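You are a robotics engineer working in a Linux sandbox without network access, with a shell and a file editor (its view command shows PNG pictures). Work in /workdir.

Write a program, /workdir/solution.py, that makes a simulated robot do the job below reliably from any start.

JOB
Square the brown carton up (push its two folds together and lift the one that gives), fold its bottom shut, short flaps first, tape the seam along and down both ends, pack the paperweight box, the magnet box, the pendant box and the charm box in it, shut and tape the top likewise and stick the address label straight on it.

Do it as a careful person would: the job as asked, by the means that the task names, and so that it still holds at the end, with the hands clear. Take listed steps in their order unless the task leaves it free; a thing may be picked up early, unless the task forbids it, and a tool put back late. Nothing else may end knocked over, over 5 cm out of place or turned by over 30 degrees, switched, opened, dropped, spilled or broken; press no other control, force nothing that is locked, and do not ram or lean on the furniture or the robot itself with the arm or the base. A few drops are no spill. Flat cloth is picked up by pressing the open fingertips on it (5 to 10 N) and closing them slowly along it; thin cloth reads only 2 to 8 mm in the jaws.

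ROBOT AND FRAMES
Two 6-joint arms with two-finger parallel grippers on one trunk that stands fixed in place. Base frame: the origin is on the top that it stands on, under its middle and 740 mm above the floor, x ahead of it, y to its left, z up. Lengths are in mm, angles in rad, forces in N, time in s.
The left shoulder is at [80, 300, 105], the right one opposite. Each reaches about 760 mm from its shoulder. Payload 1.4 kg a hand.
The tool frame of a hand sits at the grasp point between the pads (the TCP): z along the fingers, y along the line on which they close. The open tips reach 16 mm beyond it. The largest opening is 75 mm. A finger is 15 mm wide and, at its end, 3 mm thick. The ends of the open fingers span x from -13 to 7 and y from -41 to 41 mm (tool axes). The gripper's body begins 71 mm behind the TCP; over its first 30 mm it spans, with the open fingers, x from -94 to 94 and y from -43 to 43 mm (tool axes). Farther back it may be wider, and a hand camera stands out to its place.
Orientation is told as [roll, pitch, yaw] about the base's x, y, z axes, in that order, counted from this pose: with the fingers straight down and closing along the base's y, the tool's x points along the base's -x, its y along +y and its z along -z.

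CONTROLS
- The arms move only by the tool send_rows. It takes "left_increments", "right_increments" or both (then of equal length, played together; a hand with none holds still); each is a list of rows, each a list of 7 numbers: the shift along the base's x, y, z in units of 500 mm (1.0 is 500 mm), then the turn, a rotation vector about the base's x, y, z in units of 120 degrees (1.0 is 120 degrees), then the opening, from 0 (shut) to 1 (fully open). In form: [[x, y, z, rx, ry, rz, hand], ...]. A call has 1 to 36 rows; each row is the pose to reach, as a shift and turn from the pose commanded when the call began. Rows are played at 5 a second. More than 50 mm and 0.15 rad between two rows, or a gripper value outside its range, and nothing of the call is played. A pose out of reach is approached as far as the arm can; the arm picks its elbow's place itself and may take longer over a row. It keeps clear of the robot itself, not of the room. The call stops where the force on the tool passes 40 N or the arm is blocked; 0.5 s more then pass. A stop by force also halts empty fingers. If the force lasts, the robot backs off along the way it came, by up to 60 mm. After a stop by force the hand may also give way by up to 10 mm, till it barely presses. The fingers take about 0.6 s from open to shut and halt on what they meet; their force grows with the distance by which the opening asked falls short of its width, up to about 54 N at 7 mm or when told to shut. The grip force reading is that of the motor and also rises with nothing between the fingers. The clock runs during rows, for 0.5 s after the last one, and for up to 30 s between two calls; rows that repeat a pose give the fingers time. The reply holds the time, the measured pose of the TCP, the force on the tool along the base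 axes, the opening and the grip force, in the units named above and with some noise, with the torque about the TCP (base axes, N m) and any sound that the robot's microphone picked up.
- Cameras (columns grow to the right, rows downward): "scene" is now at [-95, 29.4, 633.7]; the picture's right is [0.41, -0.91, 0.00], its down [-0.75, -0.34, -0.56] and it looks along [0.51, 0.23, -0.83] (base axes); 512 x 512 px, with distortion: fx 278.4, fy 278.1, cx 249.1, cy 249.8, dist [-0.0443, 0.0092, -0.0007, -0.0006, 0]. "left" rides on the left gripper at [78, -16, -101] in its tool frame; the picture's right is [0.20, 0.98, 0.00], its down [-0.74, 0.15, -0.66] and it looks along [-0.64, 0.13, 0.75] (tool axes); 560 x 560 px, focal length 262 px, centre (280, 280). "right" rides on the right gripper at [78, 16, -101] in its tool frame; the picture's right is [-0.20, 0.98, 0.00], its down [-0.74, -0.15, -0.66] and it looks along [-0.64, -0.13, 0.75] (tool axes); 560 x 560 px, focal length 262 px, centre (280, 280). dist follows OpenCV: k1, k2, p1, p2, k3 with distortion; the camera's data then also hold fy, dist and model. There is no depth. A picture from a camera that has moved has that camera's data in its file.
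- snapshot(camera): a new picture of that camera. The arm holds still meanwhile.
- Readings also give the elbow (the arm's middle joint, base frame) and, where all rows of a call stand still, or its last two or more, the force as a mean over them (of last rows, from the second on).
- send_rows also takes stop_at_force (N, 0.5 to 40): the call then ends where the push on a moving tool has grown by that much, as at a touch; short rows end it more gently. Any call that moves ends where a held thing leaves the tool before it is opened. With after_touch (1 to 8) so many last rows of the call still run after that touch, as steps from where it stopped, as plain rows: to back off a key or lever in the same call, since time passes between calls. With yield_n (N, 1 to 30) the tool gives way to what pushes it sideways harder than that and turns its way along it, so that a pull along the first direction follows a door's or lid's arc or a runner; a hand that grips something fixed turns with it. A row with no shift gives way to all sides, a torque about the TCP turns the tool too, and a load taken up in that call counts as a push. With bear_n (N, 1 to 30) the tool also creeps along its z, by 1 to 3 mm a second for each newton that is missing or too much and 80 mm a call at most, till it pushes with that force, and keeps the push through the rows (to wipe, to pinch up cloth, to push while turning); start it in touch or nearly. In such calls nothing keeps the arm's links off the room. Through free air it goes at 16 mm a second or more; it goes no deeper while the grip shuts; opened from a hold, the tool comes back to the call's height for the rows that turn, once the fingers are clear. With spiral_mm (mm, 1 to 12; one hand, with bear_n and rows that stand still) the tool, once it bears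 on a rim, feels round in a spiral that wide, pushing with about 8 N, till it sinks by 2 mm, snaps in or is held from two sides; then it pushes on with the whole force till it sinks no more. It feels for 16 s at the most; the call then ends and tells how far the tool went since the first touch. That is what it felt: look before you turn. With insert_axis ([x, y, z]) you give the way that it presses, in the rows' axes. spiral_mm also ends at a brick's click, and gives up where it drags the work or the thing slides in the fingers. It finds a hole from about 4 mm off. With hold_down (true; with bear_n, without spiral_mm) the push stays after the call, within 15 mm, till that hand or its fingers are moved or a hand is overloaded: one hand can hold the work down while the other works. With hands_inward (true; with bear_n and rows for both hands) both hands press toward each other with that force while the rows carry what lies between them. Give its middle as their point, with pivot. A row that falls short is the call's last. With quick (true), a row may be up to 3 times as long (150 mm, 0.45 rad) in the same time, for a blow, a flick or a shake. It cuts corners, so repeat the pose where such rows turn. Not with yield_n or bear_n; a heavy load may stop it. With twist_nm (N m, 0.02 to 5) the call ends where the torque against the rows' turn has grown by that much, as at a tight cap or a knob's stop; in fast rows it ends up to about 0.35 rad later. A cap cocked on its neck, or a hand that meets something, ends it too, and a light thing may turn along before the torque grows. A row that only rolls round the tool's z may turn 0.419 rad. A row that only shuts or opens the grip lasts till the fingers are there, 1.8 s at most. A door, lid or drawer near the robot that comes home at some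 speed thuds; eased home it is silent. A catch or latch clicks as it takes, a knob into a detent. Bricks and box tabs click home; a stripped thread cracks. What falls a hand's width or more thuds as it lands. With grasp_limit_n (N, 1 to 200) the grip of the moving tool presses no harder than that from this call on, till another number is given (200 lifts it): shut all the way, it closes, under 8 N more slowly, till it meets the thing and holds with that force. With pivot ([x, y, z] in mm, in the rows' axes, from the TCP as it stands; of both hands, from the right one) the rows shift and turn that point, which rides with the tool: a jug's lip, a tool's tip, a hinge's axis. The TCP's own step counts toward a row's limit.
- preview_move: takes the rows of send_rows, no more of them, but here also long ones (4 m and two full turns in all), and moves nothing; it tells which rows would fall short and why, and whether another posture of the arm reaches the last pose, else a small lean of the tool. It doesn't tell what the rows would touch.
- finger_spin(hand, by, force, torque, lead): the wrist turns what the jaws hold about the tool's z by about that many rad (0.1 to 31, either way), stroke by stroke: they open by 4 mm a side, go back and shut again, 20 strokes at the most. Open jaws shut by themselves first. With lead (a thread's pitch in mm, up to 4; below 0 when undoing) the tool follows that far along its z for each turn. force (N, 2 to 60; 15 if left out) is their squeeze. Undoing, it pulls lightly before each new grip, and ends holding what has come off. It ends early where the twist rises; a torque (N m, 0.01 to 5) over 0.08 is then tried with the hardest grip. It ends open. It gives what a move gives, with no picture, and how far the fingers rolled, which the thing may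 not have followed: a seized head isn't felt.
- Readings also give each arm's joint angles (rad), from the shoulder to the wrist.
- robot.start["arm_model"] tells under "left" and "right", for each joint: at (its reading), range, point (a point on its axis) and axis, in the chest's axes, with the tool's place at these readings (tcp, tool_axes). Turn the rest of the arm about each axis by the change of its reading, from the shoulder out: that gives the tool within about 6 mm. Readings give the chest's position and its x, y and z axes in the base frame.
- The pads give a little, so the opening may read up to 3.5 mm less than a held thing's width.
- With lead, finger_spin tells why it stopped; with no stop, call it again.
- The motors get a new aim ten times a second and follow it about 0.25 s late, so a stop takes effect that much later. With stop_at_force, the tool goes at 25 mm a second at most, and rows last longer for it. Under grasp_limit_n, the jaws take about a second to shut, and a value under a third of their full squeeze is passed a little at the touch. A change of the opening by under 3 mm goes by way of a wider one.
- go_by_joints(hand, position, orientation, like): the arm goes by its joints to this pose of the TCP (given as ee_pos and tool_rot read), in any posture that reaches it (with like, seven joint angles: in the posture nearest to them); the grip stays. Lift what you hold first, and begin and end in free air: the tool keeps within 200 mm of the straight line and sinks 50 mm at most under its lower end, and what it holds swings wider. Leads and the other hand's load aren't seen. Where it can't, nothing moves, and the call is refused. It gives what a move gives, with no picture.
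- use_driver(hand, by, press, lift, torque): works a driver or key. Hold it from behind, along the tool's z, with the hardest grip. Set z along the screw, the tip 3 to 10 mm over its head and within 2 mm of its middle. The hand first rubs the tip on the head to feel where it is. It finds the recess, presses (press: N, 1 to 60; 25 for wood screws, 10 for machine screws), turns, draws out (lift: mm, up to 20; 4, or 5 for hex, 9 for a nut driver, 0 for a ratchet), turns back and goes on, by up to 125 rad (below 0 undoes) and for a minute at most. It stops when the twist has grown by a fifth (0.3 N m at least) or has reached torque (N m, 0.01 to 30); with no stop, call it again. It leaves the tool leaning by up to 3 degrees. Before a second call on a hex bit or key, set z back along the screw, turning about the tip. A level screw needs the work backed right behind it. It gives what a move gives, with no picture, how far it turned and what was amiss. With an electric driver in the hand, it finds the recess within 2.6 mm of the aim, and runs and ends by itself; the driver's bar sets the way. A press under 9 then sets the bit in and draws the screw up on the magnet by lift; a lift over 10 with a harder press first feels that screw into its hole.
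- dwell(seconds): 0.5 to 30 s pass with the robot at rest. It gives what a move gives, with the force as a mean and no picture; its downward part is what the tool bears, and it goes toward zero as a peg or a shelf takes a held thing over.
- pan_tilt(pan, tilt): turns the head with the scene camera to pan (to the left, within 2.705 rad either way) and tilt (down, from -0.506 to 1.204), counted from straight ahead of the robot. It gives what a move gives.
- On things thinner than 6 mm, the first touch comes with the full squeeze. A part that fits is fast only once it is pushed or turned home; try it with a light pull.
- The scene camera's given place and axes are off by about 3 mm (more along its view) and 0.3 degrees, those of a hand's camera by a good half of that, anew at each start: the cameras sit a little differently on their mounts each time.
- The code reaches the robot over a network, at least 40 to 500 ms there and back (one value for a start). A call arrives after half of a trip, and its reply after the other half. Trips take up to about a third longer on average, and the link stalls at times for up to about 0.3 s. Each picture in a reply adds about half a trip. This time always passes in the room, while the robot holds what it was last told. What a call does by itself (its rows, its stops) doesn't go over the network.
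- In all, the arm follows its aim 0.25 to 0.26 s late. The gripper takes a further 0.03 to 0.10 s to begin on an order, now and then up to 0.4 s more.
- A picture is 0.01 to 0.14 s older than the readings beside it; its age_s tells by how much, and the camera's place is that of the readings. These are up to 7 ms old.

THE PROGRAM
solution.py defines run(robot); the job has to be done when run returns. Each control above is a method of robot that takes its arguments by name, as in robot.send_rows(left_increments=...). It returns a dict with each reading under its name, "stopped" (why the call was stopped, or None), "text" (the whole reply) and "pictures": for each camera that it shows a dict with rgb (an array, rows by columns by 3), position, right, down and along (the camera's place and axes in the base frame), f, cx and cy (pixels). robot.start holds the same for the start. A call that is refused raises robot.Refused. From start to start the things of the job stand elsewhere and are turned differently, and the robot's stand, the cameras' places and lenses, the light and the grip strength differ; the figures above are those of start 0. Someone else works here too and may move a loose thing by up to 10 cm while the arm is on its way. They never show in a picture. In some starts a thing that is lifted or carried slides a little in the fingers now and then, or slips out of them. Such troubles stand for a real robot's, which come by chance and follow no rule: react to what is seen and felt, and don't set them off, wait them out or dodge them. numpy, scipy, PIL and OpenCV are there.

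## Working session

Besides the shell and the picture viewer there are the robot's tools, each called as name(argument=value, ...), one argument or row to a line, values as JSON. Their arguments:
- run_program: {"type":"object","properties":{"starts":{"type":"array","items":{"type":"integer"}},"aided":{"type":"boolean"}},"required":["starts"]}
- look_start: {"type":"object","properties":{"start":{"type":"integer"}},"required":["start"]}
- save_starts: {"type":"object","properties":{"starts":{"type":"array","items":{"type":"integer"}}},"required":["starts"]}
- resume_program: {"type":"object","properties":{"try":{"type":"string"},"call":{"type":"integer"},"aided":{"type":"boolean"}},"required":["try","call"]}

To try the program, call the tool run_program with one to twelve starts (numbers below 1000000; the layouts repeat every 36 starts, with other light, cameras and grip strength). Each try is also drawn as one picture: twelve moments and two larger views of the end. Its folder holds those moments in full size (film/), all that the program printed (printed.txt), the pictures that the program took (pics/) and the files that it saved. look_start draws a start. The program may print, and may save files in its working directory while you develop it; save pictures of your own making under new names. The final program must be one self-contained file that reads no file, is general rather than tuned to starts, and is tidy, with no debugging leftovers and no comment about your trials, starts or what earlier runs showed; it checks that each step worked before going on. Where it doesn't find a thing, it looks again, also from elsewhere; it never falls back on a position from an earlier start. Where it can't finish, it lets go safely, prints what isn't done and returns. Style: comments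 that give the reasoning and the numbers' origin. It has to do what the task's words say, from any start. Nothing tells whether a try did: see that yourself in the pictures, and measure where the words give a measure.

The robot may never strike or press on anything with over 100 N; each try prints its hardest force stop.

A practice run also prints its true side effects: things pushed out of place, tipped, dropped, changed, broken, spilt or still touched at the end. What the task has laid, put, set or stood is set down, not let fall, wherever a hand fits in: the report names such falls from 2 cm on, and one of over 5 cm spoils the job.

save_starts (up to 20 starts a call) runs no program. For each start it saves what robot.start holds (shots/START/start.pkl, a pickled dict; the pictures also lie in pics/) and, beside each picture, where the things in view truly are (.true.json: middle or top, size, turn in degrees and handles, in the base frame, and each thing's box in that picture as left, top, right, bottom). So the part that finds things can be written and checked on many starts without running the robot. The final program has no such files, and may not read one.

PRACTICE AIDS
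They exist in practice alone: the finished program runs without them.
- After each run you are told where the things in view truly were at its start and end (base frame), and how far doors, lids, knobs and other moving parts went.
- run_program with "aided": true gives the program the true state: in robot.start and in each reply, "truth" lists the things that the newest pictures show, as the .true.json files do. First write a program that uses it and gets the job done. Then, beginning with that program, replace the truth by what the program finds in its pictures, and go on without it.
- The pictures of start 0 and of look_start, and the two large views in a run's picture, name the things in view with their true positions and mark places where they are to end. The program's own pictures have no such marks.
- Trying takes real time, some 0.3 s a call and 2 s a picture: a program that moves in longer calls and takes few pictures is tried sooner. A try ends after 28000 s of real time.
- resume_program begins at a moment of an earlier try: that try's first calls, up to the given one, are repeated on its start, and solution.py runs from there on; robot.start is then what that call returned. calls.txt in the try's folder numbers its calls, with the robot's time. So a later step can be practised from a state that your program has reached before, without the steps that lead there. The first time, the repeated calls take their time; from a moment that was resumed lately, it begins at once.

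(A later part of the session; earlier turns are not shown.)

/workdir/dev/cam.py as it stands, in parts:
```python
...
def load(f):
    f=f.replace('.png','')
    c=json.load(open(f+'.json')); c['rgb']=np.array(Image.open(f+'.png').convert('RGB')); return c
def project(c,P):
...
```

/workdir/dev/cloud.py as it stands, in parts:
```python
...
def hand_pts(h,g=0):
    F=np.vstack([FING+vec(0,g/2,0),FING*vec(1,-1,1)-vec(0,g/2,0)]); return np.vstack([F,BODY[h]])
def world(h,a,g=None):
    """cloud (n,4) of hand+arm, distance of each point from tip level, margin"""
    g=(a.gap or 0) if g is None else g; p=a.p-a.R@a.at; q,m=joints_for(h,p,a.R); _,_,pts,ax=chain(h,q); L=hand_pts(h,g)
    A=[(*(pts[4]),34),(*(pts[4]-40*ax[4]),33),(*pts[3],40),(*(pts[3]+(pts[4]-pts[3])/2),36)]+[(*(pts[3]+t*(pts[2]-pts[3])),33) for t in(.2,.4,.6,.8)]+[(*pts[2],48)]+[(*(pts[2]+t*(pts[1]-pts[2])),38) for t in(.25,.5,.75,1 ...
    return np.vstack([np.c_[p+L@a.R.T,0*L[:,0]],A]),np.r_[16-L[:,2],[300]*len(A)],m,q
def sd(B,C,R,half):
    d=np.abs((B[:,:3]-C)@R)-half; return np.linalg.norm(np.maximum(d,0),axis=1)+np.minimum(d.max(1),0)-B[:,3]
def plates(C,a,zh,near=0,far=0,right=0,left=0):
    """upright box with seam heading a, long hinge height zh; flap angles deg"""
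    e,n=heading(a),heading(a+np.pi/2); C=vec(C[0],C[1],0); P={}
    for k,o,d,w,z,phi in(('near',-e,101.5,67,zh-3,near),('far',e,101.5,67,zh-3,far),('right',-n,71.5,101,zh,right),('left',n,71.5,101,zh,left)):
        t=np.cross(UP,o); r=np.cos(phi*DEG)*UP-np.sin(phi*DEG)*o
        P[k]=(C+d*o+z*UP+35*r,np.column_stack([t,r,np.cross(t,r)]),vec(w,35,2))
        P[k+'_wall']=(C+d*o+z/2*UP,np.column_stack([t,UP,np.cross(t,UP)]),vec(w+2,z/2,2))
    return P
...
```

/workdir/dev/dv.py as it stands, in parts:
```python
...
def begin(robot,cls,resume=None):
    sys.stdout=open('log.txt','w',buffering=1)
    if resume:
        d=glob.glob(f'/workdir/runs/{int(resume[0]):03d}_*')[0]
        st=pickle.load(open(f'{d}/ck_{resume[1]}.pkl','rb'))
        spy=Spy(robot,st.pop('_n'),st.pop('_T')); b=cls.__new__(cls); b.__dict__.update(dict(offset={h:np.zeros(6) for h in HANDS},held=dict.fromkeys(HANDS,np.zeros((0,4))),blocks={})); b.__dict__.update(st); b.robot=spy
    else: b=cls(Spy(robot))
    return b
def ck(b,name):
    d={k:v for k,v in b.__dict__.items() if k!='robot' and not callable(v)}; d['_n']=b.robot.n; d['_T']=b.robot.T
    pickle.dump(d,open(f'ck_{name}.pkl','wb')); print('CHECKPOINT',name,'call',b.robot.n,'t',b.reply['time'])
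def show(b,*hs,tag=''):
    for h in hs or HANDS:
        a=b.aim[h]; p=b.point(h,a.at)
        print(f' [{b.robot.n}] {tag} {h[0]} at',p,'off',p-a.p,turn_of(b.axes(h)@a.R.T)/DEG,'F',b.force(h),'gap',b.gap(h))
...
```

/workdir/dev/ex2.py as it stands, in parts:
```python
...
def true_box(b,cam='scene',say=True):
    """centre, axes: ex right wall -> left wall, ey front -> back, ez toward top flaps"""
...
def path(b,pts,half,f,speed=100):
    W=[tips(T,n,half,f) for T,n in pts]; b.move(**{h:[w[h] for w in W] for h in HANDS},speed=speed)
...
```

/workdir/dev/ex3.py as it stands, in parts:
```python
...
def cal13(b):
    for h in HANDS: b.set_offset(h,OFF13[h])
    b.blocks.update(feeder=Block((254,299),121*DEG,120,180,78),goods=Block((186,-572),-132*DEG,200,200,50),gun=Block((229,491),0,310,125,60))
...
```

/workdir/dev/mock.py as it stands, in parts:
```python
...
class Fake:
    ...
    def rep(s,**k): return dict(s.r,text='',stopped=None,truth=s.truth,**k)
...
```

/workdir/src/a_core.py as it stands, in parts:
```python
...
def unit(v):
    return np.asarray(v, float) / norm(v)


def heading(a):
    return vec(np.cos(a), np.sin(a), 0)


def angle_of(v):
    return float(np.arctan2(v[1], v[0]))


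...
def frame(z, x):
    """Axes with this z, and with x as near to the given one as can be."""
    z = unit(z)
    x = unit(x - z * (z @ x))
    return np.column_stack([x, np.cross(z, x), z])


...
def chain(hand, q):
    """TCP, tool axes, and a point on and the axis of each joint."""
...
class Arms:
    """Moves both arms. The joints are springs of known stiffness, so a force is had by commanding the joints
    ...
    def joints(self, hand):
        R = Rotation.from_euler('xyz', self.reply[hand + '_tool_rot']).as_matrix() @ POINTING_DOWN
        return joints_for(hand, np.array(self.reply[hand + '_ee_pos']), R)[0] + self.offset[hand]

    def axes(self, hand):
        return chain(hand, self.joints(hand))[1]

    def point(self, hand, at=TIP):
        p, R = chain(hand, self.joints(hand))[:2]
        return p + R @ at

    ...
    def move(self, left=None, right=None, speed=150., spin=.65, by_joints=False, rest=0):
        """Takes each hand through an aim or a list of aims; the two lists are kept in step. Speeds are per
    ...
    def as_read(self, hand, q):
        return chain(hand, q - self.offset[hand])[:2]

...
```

View /workdir/pics/m.png

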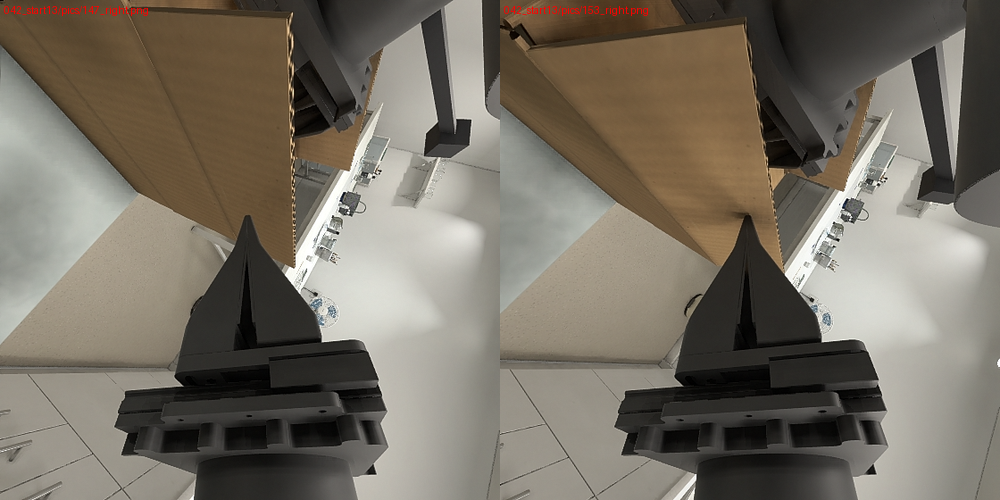

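```bash
cd /workdir/dev && cat > /tmp/t.py <<'E'
import sys; sys.path.insert(0,'/workdir/dev')
from cloud import *
from cam import *
st=pickle.load(open('/workdir/runs/042_start13/ck_half.pkl','rb')); b=Arms.__new__(Arms); b.__dict__.update(st)
T=st['_T']; C=vec(303,-97,171); a=np.arctan2(6,100)
A=Aim(b.point('left'),b.axes('left'),0); B,dist,m,q=world('left',A)
P=plates(C,a,171,110,92,23,0)
L=hand_pts('left')
for k,v in P.items():
    d=sd(B,*v); i=d.argmin(); print(k,d[i].round(1),L[i] if i<len(L) else i)
c=load('/workdir/runs/042_start13/pics/153_right'); q=b.joints('right'); p0,R0=b.as_read('right',q); p1,R1=chain('right',q)[:2]
for k in('right','down','along'): c[k]=R1@R0.T@np.array(c[k])
c['position']=p1+R1@R0.T@(np.array(c['position'])-p0)
im=cv2.resize(c['rgb'],None,fx=2,fy=2)
for u in project(c,B[:len(L),:3]): cv2.circle(im,tuple((u*2).astype(int)),2,(255,0,0),-1)
Cc,R,h=P['right']; K=np.array([Cc+R@(h*vec(i,j,-1)) for i,j in((1,1),(1,-1),(-1,-1),(-1,1))]); cv2.polylines(im,[(project(c,K)*2).astype(np.int32)],True,(0,255,0),1)
Image.fromarray(im[:620]).save('/workdir/pics/m.png')
E
python3 /tmp/t.py
```

```text
near 1.0 [-94. -43. -62.]
near_wall 14.3 [-94. -43. -77.]
far -1.5 [-2.1  4.8 10. ]
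far_wall 53.0 [ 6. -3. 16.]
right 18.6 [  7.  43. -62.]
right_wall 39.2 [-94.  43. -62.]
left 4.5 [ -5.6 -43.  -92. ]
left_wall 14.0 [-94. -43. -77.]
```

View /workdir/pics/m.png

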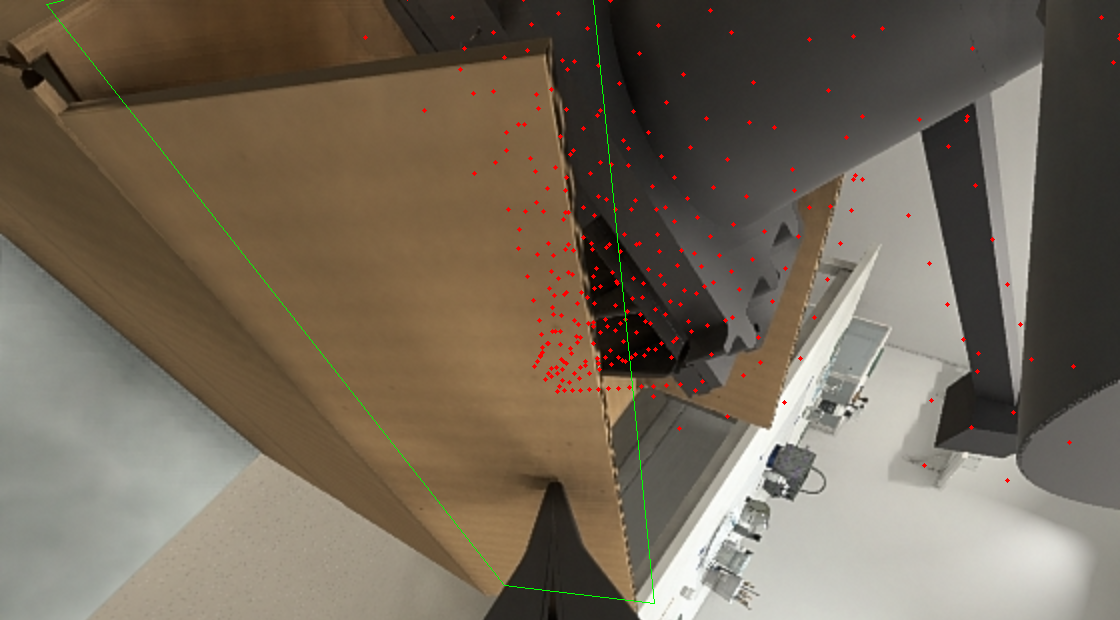

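```bash
cd /workdir && cat >> dev/ex3.py <<'E'
def overfold(b,tops=(135,150,165,178)):
    C,R=true_box(b); n=R[:,0]*np.sign(R[1,0]); a=angle_of(n)-np.pi/2
    def at(phi,f=0,off=0):
        W={}; p=phi*DEG; rho=np.interp(phi,(0,90,150),(55,50,45))
        for h,s in zip(HANDS,(1,-1)):
            out=s*np.cos(p)*n+np.sin(p)*UP; P=C+s*101.5*n+47*UP+rho*(-s*np.sin(p)*n+np.cos(p)*UP)+(4+off)*out-(np.interp(phi,(0,90),(10,22)))*heading(a)
            inw=np.interp(phi,(0,90,135,170),(50,18,0,-10))*DEG; fw=np.interp(phi,(0,60,90,135),(35,20,8,0) if h=='right' else (0,0,0,0))*DEG
            z=unit(-UP-s*n*np.tan(inw)+heading(a)*np.tan(fw)); W[h]=Aim(P,frame(z,-heading(a)),0,-f*out)
        return W
    def go(*ws,**k): b.move(**{h:[w[h] for w in ws] for h in HANDS},**k)
    b.move(**at(0,0,22),by_joints=True); go(at(0,0),at(20,2),at(45,2.5),at(70,2.5),at(90,2.5),at(115,2.5),speed=70); rep(b)
    for t in tops:
        go(at(t,3),speed=70); rep(b); show(b); go(at(t-25),at(100),at(70),speed=70); true_box(b); go(at(100),at(t-15,2),speed=70)
    go(at(120),at(100),at(70),at(30,0,30)); rep(b)
E
cat > solution.py <<'E'
import sys; sys.path.insert(0,'/workdir/dev')
from ex3 import *
@guard
def run(robot):
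    b=begin(robot,Arms,(34,'placed')); cal13(b)
    overfold(b); ck(b,'shorts')
E
python3 dev/mock.py "overfold=(318,-94,122,-90)"
```

```text
MOCK ok 2.4  3.1 -1.5] gap 0.0
    tips in box [-104.   14. -110.] [ 104.   14. -110.] F [ 2.5 -2.  -0.3] [-2.4  3.1 -1.5]
CHECKPOINT shorts call 100 t 144.9
```

resume_program(
  try="034_start13",
  call=85,
  aided=true,
)

```text
start 13: the program ran to its end; ended at 148 s after 26 calls; force stops 0; side effects: none; picture: runs/043_start13/film.png
truly, at the start (base frame, mm): brown carton middle [247.0, -187.0, 2.0], turned 98.0 degrees; paperweight box middle [182.0, -502.0, 28.0], turned -129.0 degrees; brown carton inside top [292.0, -181.0, 74.0], turned 98.0 degrees; magnet box middle [115.0, -576.0, 28.0], turned -137.0 degrees; pendant box middle [257.0, -568.0, 28.0], turned -134.0 degrees; charm box middle [190.0, -643.0, 28.0], turned -126.0 degrees; address label middle [277.0, 312.0, 75.0], turned 121.0 degrees; brown carton left bottom flap middle [333.0, -205.0, 8.0], turned to 0.0 degrees (shut 90.0, open 0.0); label feeder middle [254.0, 299.0, 38.0], turned 121.0 degrees; brown carton front bottom flap middle [333.0, -175.0, 2.0], turned to 0.0 degrees (shut 90.0, open 0.0); brown carton left wall middle [252.0, -217.0, 8.0], turned to 2.0 degrees (shut 90.0, open 0.0); brown carton left top flap middle [170.0, -229.0, 8.0], turned to 0.0 degrees (shut 90.0, open 0.0); brown carton front top flap middle [162.0, -199.0, 2.0], turned to 0.0 degrees (shut 90.0, open 0.0); red tape gun middle [208.0, 115.0, 29.0], turned -175.0 degrees; brown carton back bottom flap middle [313.0, -37.0, 11.0], turned to 0.0 degrees (shut 90.0, open 0.0); brown carton back wall middle [228.0, -49.0,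 11.0], turned to 178.0 degrees (shut 90.0, open 0.0)
truly, at the end (base frame, mm): brown carton middle [388.0, -102.0, 122.0], turned 89.0 degrees; paperweight box middle [182.0, -502.0, 28.0], turned -129.0 degrees; brown carton inside top [316.0, -100.0, 166.0], turned 89.0 degrees; pendant box middle [257.0, -568.0, 28.0], turned -134.0 degrees; charm box middle [190.0, -643.0, 28.0], turned -126.0 degrees; address label middle [277.0, 312.0, 75.0], turned 121.0 degrees; brown carton left bottom flap middle [316.0, -163.0, 172.0], turned to 84.4 degrees (shut 90.0, open 0.0); brown carton right bottom flap middle [317.0, -30.0, 170.0], turned to 87.4 degrees (shut 90.0, open 0.0); brown carton right wall middle [319.0, 5.0, 122.0], turned to 87.2 degrees (shut 90.0, open 0.0); brown carton back bottom flap middle [244.0, -91.0, 208.0], turned to -1.4 degrees (shut 90.0, open 0.0); brown carton left wall middle [314.0, -198.0, 122.0], turned to 87.2 degrees (shut 90.0, open 0.0); brown carton front bottom flap middle [389.0, -102.0, 208.0], turned to -1.4 degrees (shut 90.0, open 0.0); brown carton back wall middle [245.0, -91.0, 122.0], turned to 92.8 degrees (shut 90.0, open 0.0); brown carton right top flap middle [319.0, 5.0, 39.0], turned to 0.1 degrees (shut 90.0, open 0.0); brown carton left top flap middle [314.0, -198.0, 39.0], turned to 1.0 degrees (shut 90.0, open 0.0); brown carton back top flap middle [245.0, -91.0, 35.0], turned to 0.8 degrees (shut 90.0, open 0.0)
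truly, parts that move: brown carton left bottom flap turns from 90 (shut) to 0 (open) degrees: 0 at the start, 0 to 154.8 on the way, 84.4 at the end; brown carton front bottom flap turns from 90 (shut) to 0 (open) degrees: 0 at the start, -1.5 to 1.2 on the way, -1.4 at the end; brown carton left wall turns from 90 (shut) to 0 (open) degrees: 2 at the start, 2 to 87.3 on the way, 87.2 at the end; brown carton left top flap turns from 90 (shut) to 0 (open) degrees: 0 at the start, 0 to 1 on the way, 1 at the end; brown carton front top flap turns from 90 (shut) to 0 (open) degrees: 0 at the start, 0 to 0 on the way, 0 at the end; brown carton back bottom flap turns from 90 (shut) to 0 (open) degrees: 0 at the start, -1.5 to 0 on the way, -1.4 at the end; brown carton back wall turns from 90 (shut) to 0 (open) degrees: 178 at the start, 92.7 to 178 on the way, 92.8 at the end; brown carton right wall turns from 90 (shut) to 0 (open) degrees: 87 at the start, 86.2 to 87.3 on the way, 87.2 at the end
```

```bash
cd /workdir && dev/log
```

```text
/workdir/runs/043_start13 22:28
   BOX [318. -94. 122.] ex [  -2. -100.    0.] ez [   0.   -0. -100.] th 87 
   BOX [315. -89. 121.] ex [  -2. -100.    0.] ez [   0.   -0. -100.] th 87 bt=3 lb=100 rb=96
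    tips in box [-44.  17. -38.] [ 53.  11. -33.] F [-2.1  0.8  0.2] [1.4 2.  3. ]
   BOX [316. -89. 121.] ex [  -2. -100.   -0.] ez [   0.    0. -100.] th 87 lb=120 rb=111
    tips in box [-52.  17. -25.] [ 62.  13. -17.] F [ 1.2 -4.2  3.9] [-0.6  1.6 -0.2]
 [91]  l at [299.8 -36.9 145.9] off [ 2.5 -8.9  7.1] [-9.1 -6.1 -0. ] F [ 1.2 -4.2  3.9] gap 0.0
 [91]  r at [ 301.3 -151.1  138.6] off [ 6.2  8.8 -0.2] [ 3.1 -2.1 -0.1] F [-0.6  1.6 -0.2] gap 0.1
   BOX [315. -91. 122.] ex [  -4. -100.    0.] ez [   0.   -0. -100.] th 87 lb=63 rb=67
   BOX [315. -91. 122.] ex [  -3. -100.   -0.] ez [  -0.    0. -100.] th 87 lb=130 rb=125
    tips in box [-64.  18. -16.] [ 70.  17. -12.] F [-1.6 -0.7  0.8] [-1.1  2.7  1. ]
 [96]  l at [299.9 -26.6 137.6] off [ 2.4 -8.2  5.8] [-10.2  -7.    0. ] F [-1.6 -0.7  0.8] gap 0.0
 [96]  r at [ 296.4 -160.8  133.8] off [1.4 8.6 2.1] [ 3.  -1.6 -0.1] F [-1.1  2.7  1. ] gap 0.1
   BOX [315. -92. 122.] ex [  -4. -100.    0.] ez [   0.   -0. -100.] th 87 lb=70 rb=68
   BOX [317. -95. 122.] ex [  -3. -100.   -0.] ez [   0.    0. -100.] th 86 lb=144 rb=146
    tips in box [-78.  17.  -6.] [80. 17. -9.] F [ 0.  -2.4  1.2] [2.1 4.9 2.5]
 [101]  l at [301.8 -16.8 127.8] off [ 4.1 -8.9  1.5] [-11.5  -7.8   0.2] F [ 0.  -2.4  1.2] gap 0.0
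 [101]  r at [ 297.2 -174.8  130.6] off [2.5 5.1 4.2] [ 2.6 -2.5  0.2] F [2.1 4.9 2.5] gap 0.1
   BOX [316. -95. 122.] ex [  -4. -100.    0.] ez [   0.   -0. -100.] th 87 lb=77 rb=78
   BOX [317. -97. 122.] ex [  -3. -100.    0.] ez [   0.   -0. -100.] th 87 lb=155 rb=164
    tips in box [-91.  18.  -5.] [88. 19. -6.] F [ 3.1 -6.3  4.2] [-0.1  3.   2.1]
 [106]  l at [301.7  -5.8 126.6] off [ 3.9 -7.8  2.8] [-11.   -8.4  -0.2] F [ 3.1 -6.3  4.2] gap 0.0
 [106]  r at [ 295.9 -184.9  127.6] off [1.3 4.9 3.7] [ 2.2 -2.1 -0.1] F [-0.1  3.   2.1] gap 0.1
   BOX [316. -96. 122.] ex [  -2. -100.    0.] ez [   0.   -0. -100.] th 87 lb=95 rb=96
   BOX [316. -96. 122.] ex [  -3. -100.   -0.] ez [   0.    0. -100.] th 87 lb=84 rb=87
    tips in box [-105.   13. -107.] [ 103.   10. -110.] F [ 6.  -3.1  3.7] [-0.5  1.7 -0.3]
CHECKPOINT shorts call 111 t 147.6
```

```bash
cd /workdir; cat src/a_core.py
```

```text
import numpy as np
import cv2
from scipy import ndimage, optimize
from scipy.spatial.transform import Rotation

# ---------------------------------------------------------------- geometry (mm, rad, N)

HANDS = ('left', 'right')
X, Y, UP = np.eye(3)
DEG = np.pi / 180
POINTING_DOWN = np.diag([-1., 1., -1.])     # the tool's axes at roll = pitch = yaw = 0


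class Trouble(Exception):
    """A step didn't work."""


def vec(*a):
    return np.array(a, float)


def norm(v):
    return float(np.linalg.norm(v))


def unit(v):
    return np.asarray(v, float) / norm(v)


def heading(a):
    return vec(np.cos(a), np.sin(a), 0)


def angle_of(v):
    return float(np.arctan2(v[1], v[0]))


def wrap(a, period=2 * np.pi):
    return (a + period / 2) % period - period / 2


def turn(v):
    """Rotation matrix of a rotation vector."""
    return cv2.Rodrigues(np.asarray(v, float))[0]


def turn_of(R):
    return Rotation.from_matrix(R).as_rotvec()


def frame(z, x):
    """Axes with this z, and with x as near to the given one as can be."""
    z = unit(z)
    x = unit(x - z * (z @ x))
    return np.column_stack([x, np.cross(z, x), z])


def down(yaw, lean=0., toward=None):
    """Fingers down and closing across yaw, the tips leaning out toward a heading (yaw unless given)."""
    toward = yaw if toward is None else toward
    return turn(-lean * heading(toward + np.pi / 2)) @ turn(yaw * UP) @ POINTING_DOWN


# ---------------------------------------------------------------- the arms

# Link lengths and joint ranges are those of robot.start["arm_model"], with both arms in one sign convention.
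BASE = {'left': vec(60, 300, 105), 'right': vec(60, -300, 105)}
UPPER_ARM, FOREARM, FOREARM_BEND, WRIST = 264., 252.2, 0.2402, 74.
TCP_FROM_WRIST = vec(44, 0, 166.2)
LOW = vec(-2.583, -1.536, 0.035, -1.536, -1.536, -2.059)
HIGH = vec(2.583, 2.059, 3.054, 1.536, 1.536, 2.059)
STIFFNESS = vec(80, 80, 80, 10, 10, 10) * 1000      # N mm per rad: joint lag against the torque read
TIP = vec(0, 0, 16)                                 # the fingertips in the tool frame


def chain(hand, q):
    """TCP, tool axes, and a point on and the axis of each joint."""
    A = turn(q[0] * UP)
    shoulder = BASE[hand] + 20 * A[:, 0]
    elbow = shoulder + A @ turn(q[1] * Y) @ UP * UPPER_ARM
    pitch = elbow + A @ turn((q[1] + q[2] - FOREARM_BEND) * Y) @ UP * FOREARM
    H = A @ turn((q[1] + q[2] + q[3]) * Y)
    wrist = pitch + WRIST * H[:, 2]
    R = H @ turn(q[4] * X) @ turn(q[5] * UP)
    points = np.array([BASE[hand], shoulder, elbow, pitch, wrist, wrist])
    axes = np.array([UP, A[:, 1], A[:, 1], A[:, 1], H[:, 0], R[:, 2]])
    return wrist + R @ TCP_FROM_WRIST, R, points, axes


def joints_for(hand, p, R):
    """The joint angles for a pose, and how far they are from the ends of their ranges (below 0: out of reach)."""
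    d = p - R @ TCP_FROM_WRIST - BASE[hand]
    yaw = angle_of(d)
    M = turn(-yaw * UP) @ R
    pitch = (np.arctan2(M[0, 2], M[2, 2]) + np.pi / 4) % (2 * np.pi) - np.pi / 4
    out, up = np.hypot(d[0], d[1]) - 20 - WRIST * np.sin(pitch), d[2] - WRIST * np.cos(pitch)
    span = np.hypot(out, up)
    bend = np.arccos(np.clip((span ** 2 - UPPER_ARM ** 2 - FOREARM ** 2) / (2 * UPPER_ARM * FOREARM), -1, 1))
    shoulder = np.arctan2(out, up) - np.arctan2(FOREARM * np.sin(bend), UPPER_ARM + FOREARM * np.cos(bend))
    elbow = bend + FOREARM_BEND
    q = vec(yaw, shoulder, elbow, pitch - shoulder - elbow, np.arcsin(np.clip(-M[1, 2], -1, 1)),
            np.arctan2(M[1, 0], M[1, 1]))
    return q, min((q - LOW).min(), (HIGH - q).min(), (UPPER_ARM + FOREARM - span) / 100)


def reach(hand, aim):
    """joints_for an aim. High up or far out, the wrist can't bend enough for the fingers to point down: they then
    lean outward about the aim's point, till the wrist has 0.1 rad to spare."""
    R = aim.R
    for _ in range(30):
        q, margin = joints_for(hand, aim.p - R @ aim.at, R)
        over = q[3] - (HIGH[3] - .1)
        if over < .001:
            break
        R = turn(-min(.4 * over, .06) * heading(q[0] + np.pi / 2)) @ R
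    return q, margin


def torques(hand, q, force, at):
    """Joint torques with which the arm pushes with force at a point of the tool."""
    p, R, points, axes = chain(hand, q)
    return np.cross(axes, p + R @ at - points) @ force


def bearing(hand, p):
    return angle_of(p - BASE[hand])


class Aim:
    """Where a point of the tool (the fingertips unless given) is to be, the tool's axes, the opening in mm (None:
    as it is) and the force with which that point is to push there."""

    def __init__(self, p, R, gap=None, push=(0, 0, 0), at=TIP):
        self.p, self.R, self.gap, self.push, self.at = np.array(p, float), R, gap, np.array(push, float), at

    def but(self, shift=0., **changes):
        a = Aim(self.p + shift, self.R, self.gap, self.push, self.at)
        a.__dict__.update(changes)
        return a

    def back(self, by):
        """The same, drawn back along the fingers and not pushing."""
        return self.but(-by * self.R[:, 2], push=np.zeros(3))


# Balls (x, y, z, radius) that cover a finger and the rest of the hand, in the tool frame, and the camera's mast.
# The sizes are those of the robot's own parts as its cameras show them.
FINGER_BALLS = np.array([(-2, 2, 7, 9), (-8, 3, -12, 15), (-18, 4, -38, 24), (-55, 2, -47, 19), (-80, 2, -54, 13)], float)
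HAND_BALLS = np.array([(x, y, -77, 24) for x in (-10, -44, -77) for y in (-25, 25)]
                      + [(-44, 0, -120, 34), (-44, 0, -166, 36), (25, 0, -118, 12), (52, 0, -113, 17)], float)
CAMERA_BALL = {'left': vec(86, -17, -111, 22), 'right': vec(86, 17, -111, 22)}
MAST_BALLS = np.array([(0, 0, 30, 52), (0, 0, 90, 48), (-130, 0, 640, 90)]
                      + [(-160 * t, 0, 130 + 490 * t, 24) for t in np.linspace(0, 1, 14)])
ARM_BALLS = 16      # the last balls of Arms.balls: from the wrist's motor back to the foot


def gaps_between(A, B):
    return np.linalg.norm(A[:, None, :3] - B[None, :, :3], axis=2) - A[:, None, 3] - B[None, :, 3]


class Block:
    """An upright box to keep clear of: its middle on the table, heading, length, width and height."""

    def __init__(self, middle, yaw, *size):
        self.middle, self.R, self.half = vec(*middle[:2], size[2] / 2), turn(yaw * UP), vec(*size) / 2

    def gaps(self, balls):
        d = np.abs((balls[:, :3] - self.middle) @ self.R) - self.half
        return np.linalg.norm(np.maximum(d, 0), axis=1) + np.minimum(d.max(1), 0) - balls[:, 3]


class Arms:
    """Moves both arms. The joints are springs of known stiffness, so a force is had by commanding the joints
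    beyond the pose by torque / stiffness, and a surface is felt by how far the tool stays behind. All angles kept
    here are true ones: the reading plus that joint's offset."""

    def __init__(self, robot):
        self.robot, self.reply = robot, robot.start
        self.offset = {h: np.zeros(6) for h in HANDS}
        self.sent = {h: self.joints(h) for h in HANDS}
        self.aim = {h: Aim(self.point(h), self.axes(h), 75.) for h in HANDS}
        self.load = dict.fromkeys(HANDS)            # weight of a held tool and where in the tool frame it acts
        self.held = dict.fromkeys(HANDS, np.zeros((0, 4)))      # balls that cover what the hand holds
        self.blocks = {}

    def call(self, name, **arguments):
        self.reply = getattr(self.robot, name)(**arguments)
        return self.reply

    def joints(self, hand):
        R = Rotation.from_euler('xyz', self.reply[hand + '_tool_rot']).as_matrix() @ POINTING_DOWN
        return joints_for(hand, np.array(self.reply[hand + '_ee_pos']), R)[0] + self.offset[hand]

    def axes(self, hand):
        return chain(hand, self.joints(hand))[1]

    def point(self, hand, at=TIP):
        p, R = chain(hand, self.joints(hand))[:2]
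        return p + R @ at

    def gap(self, hand):
        return self.reply[hand + '_gripper_width']

    def force(self, hand):
        return np.array(self.reply[hand + '_ft_force'])

    def set_offset(self, hand, offset):
        self.sent[hand] = self.sent[hand] + offset - self.offset[hand]
        self.offset[hand] = offset
        self.aim[hand] = Aim(*chain(hand, self.sent[hand])[:2], self.aim[hand].gap, at=0 * X)

    def command(self, hand, aim):
        q, margin = reach(hand, aim)
        if margin < -0.1:
            raise Trouble(f'the {hand} hand cannot reach {aim.p.round()} {q.round(2)}')
        torque = torques(hand, q, aim.push, aim.at)
        if self.load[hand]:
            torque = torque + torques(hand, q, self.load[hand][0] * UP, self.load[hand][1])
        return np.clip(q + torque / STIFFNESS, LOW + .02 + self.offset[hand], HIGH - .02 + self.offset[hand])

    def between(self, hand, start, q0, end, t, by_joints):
        if by_joints:
            return q0 + t * (self.command(hand, end) - q0)
        p0 = start.p + start.R @ (end.at - start.at)
        R = turn(t * turn_of(end.R @ start.R.T)) @ start.R
        return self.command(hand, Aim(p0 + t * (end.p - p0), R, None, start.push + t * (end.push - start.push), end.at))

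    def move(self, left=None, right=None, speed=150., spin=.65, by_joints=False, rest=0):
        """Takes each hand through an aim or a list of aims; the two lists are kept in step. Speeds are per
        second; rest is a number of rows for which the last pose is kept."""
        ways = {h: w if isinstance(w, list) else [w] for h, w in zip(HANDS, (left, right)) if w is not None}
        rows, last = {h: [] for h in ways}, dict(self.sent)
        for i in range(max(map(len, ways.values()))):
            ends = {h: w[min(i, len(w) - 1)] for h, w in ways.items()}
            ends = {h: a if a.gap is not None else a.but(gap=self.aim[h].gap) for h, a in ends.items()}
            count = 1
            while True:
                part = {h: [self.between(h, self.aim[h], last[h], ends[h], (k + 1) / count, by_joints)
                            for k in range(count)] for h in ways}
                over = max(self.excess(h, [last[h]] + part[h], speed, spin) for h in ways)
                if over <= 1:
                    break
                if count > 150:
                    raise Trouble('the way to a pose passes a twist of the wrist')
                count = max(count + 1, int(np.ceil(count * over)))
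            for h in ways:
                gaps = np.linspace(self.aim[h].gap, ends[h].gap, count + 1)[1:]
                rows[h] += zip(part[h], gaps)
                self.aim[h], last[h] = ends[h], part[h][-1]
        self.play({h: r + r[-1:] * rest for h, r in rows.items()})

    def as_read(self, hand, q):
        return chain(hand, q - self.offset[hand])[:2]

    def excess(self, hand, qs, speed, spin):
        """The longest of these rows, in parts of what is allowed (five rows a second, 50 mm and 0.15 rad at most)."""
        poses = [self.as_read(hand, q) for q in qs]
        return max(max(norm(b[0] - a[0]) / min(speed / 5, 49), norm(turn_of(b[1] @ a[1].T)) / min(spin / 5, .148))
                   for a, b in zip(poses, poses[1:]))

    def play(self, rows):
        for first in range(0, len(next(iter(rows.values()))), 36):
            arguments = {}
            for h, r in rows.items():
                p0, R0 = self.as_read(h, self.sent[h])
                arguments[h + '_increments'] = [
                    [*((p - p0) / 500).tolist(), *(turn_of(R @ R0.T) / (120 * DEG)).tolist(), float(gap / 75)]
                    for (p, R), gap in ((self.as_read(h, q), gap) for q, gap in r[first:first + 36])]
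                self.sent[h] = r[first:first + 36][-1][0]
            reply = self.call('send_rows', **arguments)
            if reply['stopped'] or 'out of reach' in reply['text']:
                why = reply['stopped'] or next(s for s in reply['text'].split('\n') if 'out of reach' in s)
                for h in rows:
                    self.relax(h)
                raise Trouble(f'a move ended early ({why})')

    def relax(self, hand):
        """After a call that ended early, makes the commanded pose a known one again: where the hand is."""
        self.aim[hand] = Aim(self.point(hand), self.axes(hand), self.aim[hand].gap)
        self.sent[hand] = self.command(hand, self.aim[hand])
        p, R = self.as_read(hand, self.sent[hand])
        try:
            self.call('go_by_joints', hand=hand, position=p.tolist(),
                      orientation=Rotation.from_matrix(R @ POINTING_DOWN).as_euler('xyz').tolist())
        except self.robot.Refused:
            self.sent[hand] = self.joints(hand)

    def grip(self, hand, gap):
        self.move(**{hand: self.aim[hand].but(gap=gap)}, rest=3)

    def balls(self, hand, q, gap=None):
        """Balls that cover the arm and what it holds."""
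        p, R, (foot, shoulder, elbow, pitch, wrist, _), axes = chain(hand, q)
        finger = FINGER_BALLS + vec(0, (self.aim[hand].gap if gap is None else gap) / 2, 0, 0)
        tool = np.vstack([self.held[hand], finger, finger * vec(1, -1, 1, 1), HAND_BALLS, CAMERA_BALL[hand]])
        forearm = turn(FOREARM_BEND * axes[1]) @ (pitch - elbow) * np.cos(FOREARM_BEND)     # it is set off the elbow
        arm = [(*(wrist - 58 * axes[4]), 44), (*((pitch + wrist) / 2 - 40 * axes[4]), 38), (*pitch, 40)]
        arm += [(*(pitch - t * forearm), 34) for t in (.17, .34, .5, .67, .84)] + [(*(pitch - forearm), 46), (*elbow, 46)]
        arm += [(*(elbow + t * (shoulder - elbow)), 36) for t in (.2, .4, .6, .8, 1)] + [(*(foot - 55 * UP), 46)]
        return np.vstack([np.c_[p + tool[:, :3] @ R.T, tool[:, 3]], arm])

    def clearances(self, hand, q, fixed, gap=None):
        """Gaps to the table, to what stands behind the robot, to fixed balls, to the arm itself and to each block."""
        B = self.balls(hand, q, gap)
        return vec((B[:-3, 2] - B[:-3, 3]).min(), (B[:, 0] - B[:, 3]).min() + 170, gaps_between(B, fixed).min(),
                   gaps_between(B[:-ARM_BALLS], B[-7:]).min(), *(k.gaps(B[:-2]).min() for k in self.blocks.values()))

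    def fixed_balls(self, hand):
        other = HANDS[hand == 'left']
        return np.vstack([MAST_BALLS, self.balls(other, self.sent[other])])

    def route(self, hand, aim):
        """Joint angles through which the arm gets to an aim, 25 mm clear of everything (less only of what it is
        nearer to at the start or the end): straight, or else by the shortest of random detours."""
        start, end, fixed = self.sent[hand], self.command(hand, aim), self.fixed_balls(hand)
        gap = max(self.aim[hand].gap, aim.gap or 0)
        at_end = self.clearances(hand, end, fixed, gap)
        if at_end[2] < 3:
            raise Trouble(f'the {hand} hand has no room at {aim.p.round()}')
        need = np.minimum(25, np.minimum(self.clearances(hand, start, fixed, gap), at_end) - 2)
        lever = vec(500, 500, 400, 250, 200, 150)       # mm that a part of the hand moves per rad of each joint

        def length(way):
            return sum(norm((b - a) * lever) for a, b in zip(way, way[1:]))

        def free(a, b):
            steps = int(length([a, b]) / 20) + 2
            order = sorted(range(1, steps + 1), key=lambda k: -(k & -k))        # coarse ones first
            return all((self.clearances(hand, a + (b - a) * k / steps, fixed, gap) >= need).all() for k in order)

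        if free(start, end):
            return []
        chance = np.random.default_rng(0)
        for spread, count in ((100, 1), (200, 1), (120, 2), (250, 2), (400, 2)):
            ways = [[start, *(np.clip(start + (end - start) * t + chance.normal(size=6) * spread / lever,
                                      LOW + .12, HIGH - .12) for t in ((chance.random(),), (0, 1))[count - 1]), end]
                    for _ in range(250)]
            for way in sorted(ways, key=length):
                if all(free(a, b) for a, b in zip(way, way[1:])):
                    return way[1:-1]
        raise Trouble(f'there is no free way for the {hand} hand to {aim.p.round()}')

    def travel(self, **aims):
        """Takes the hands to these aims round whatever is in the way, one after the other."""
        order = list(aims)
        try:
            detour = self.route(order[0], aims[order[0]])
        except Trouble:
            order.reverse()
            detour = self.route(order[0], aims[order[0]])
        for h in order:
            detour = detour if h == order[0] else self.route(h, aims[h])
            self.move(**{h: [Aim(*chain(h, q)[:2], at=0 * X) for q in detour] + [aims[h]]},
                      by_joints=True, speed=230, spin=.73)
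```

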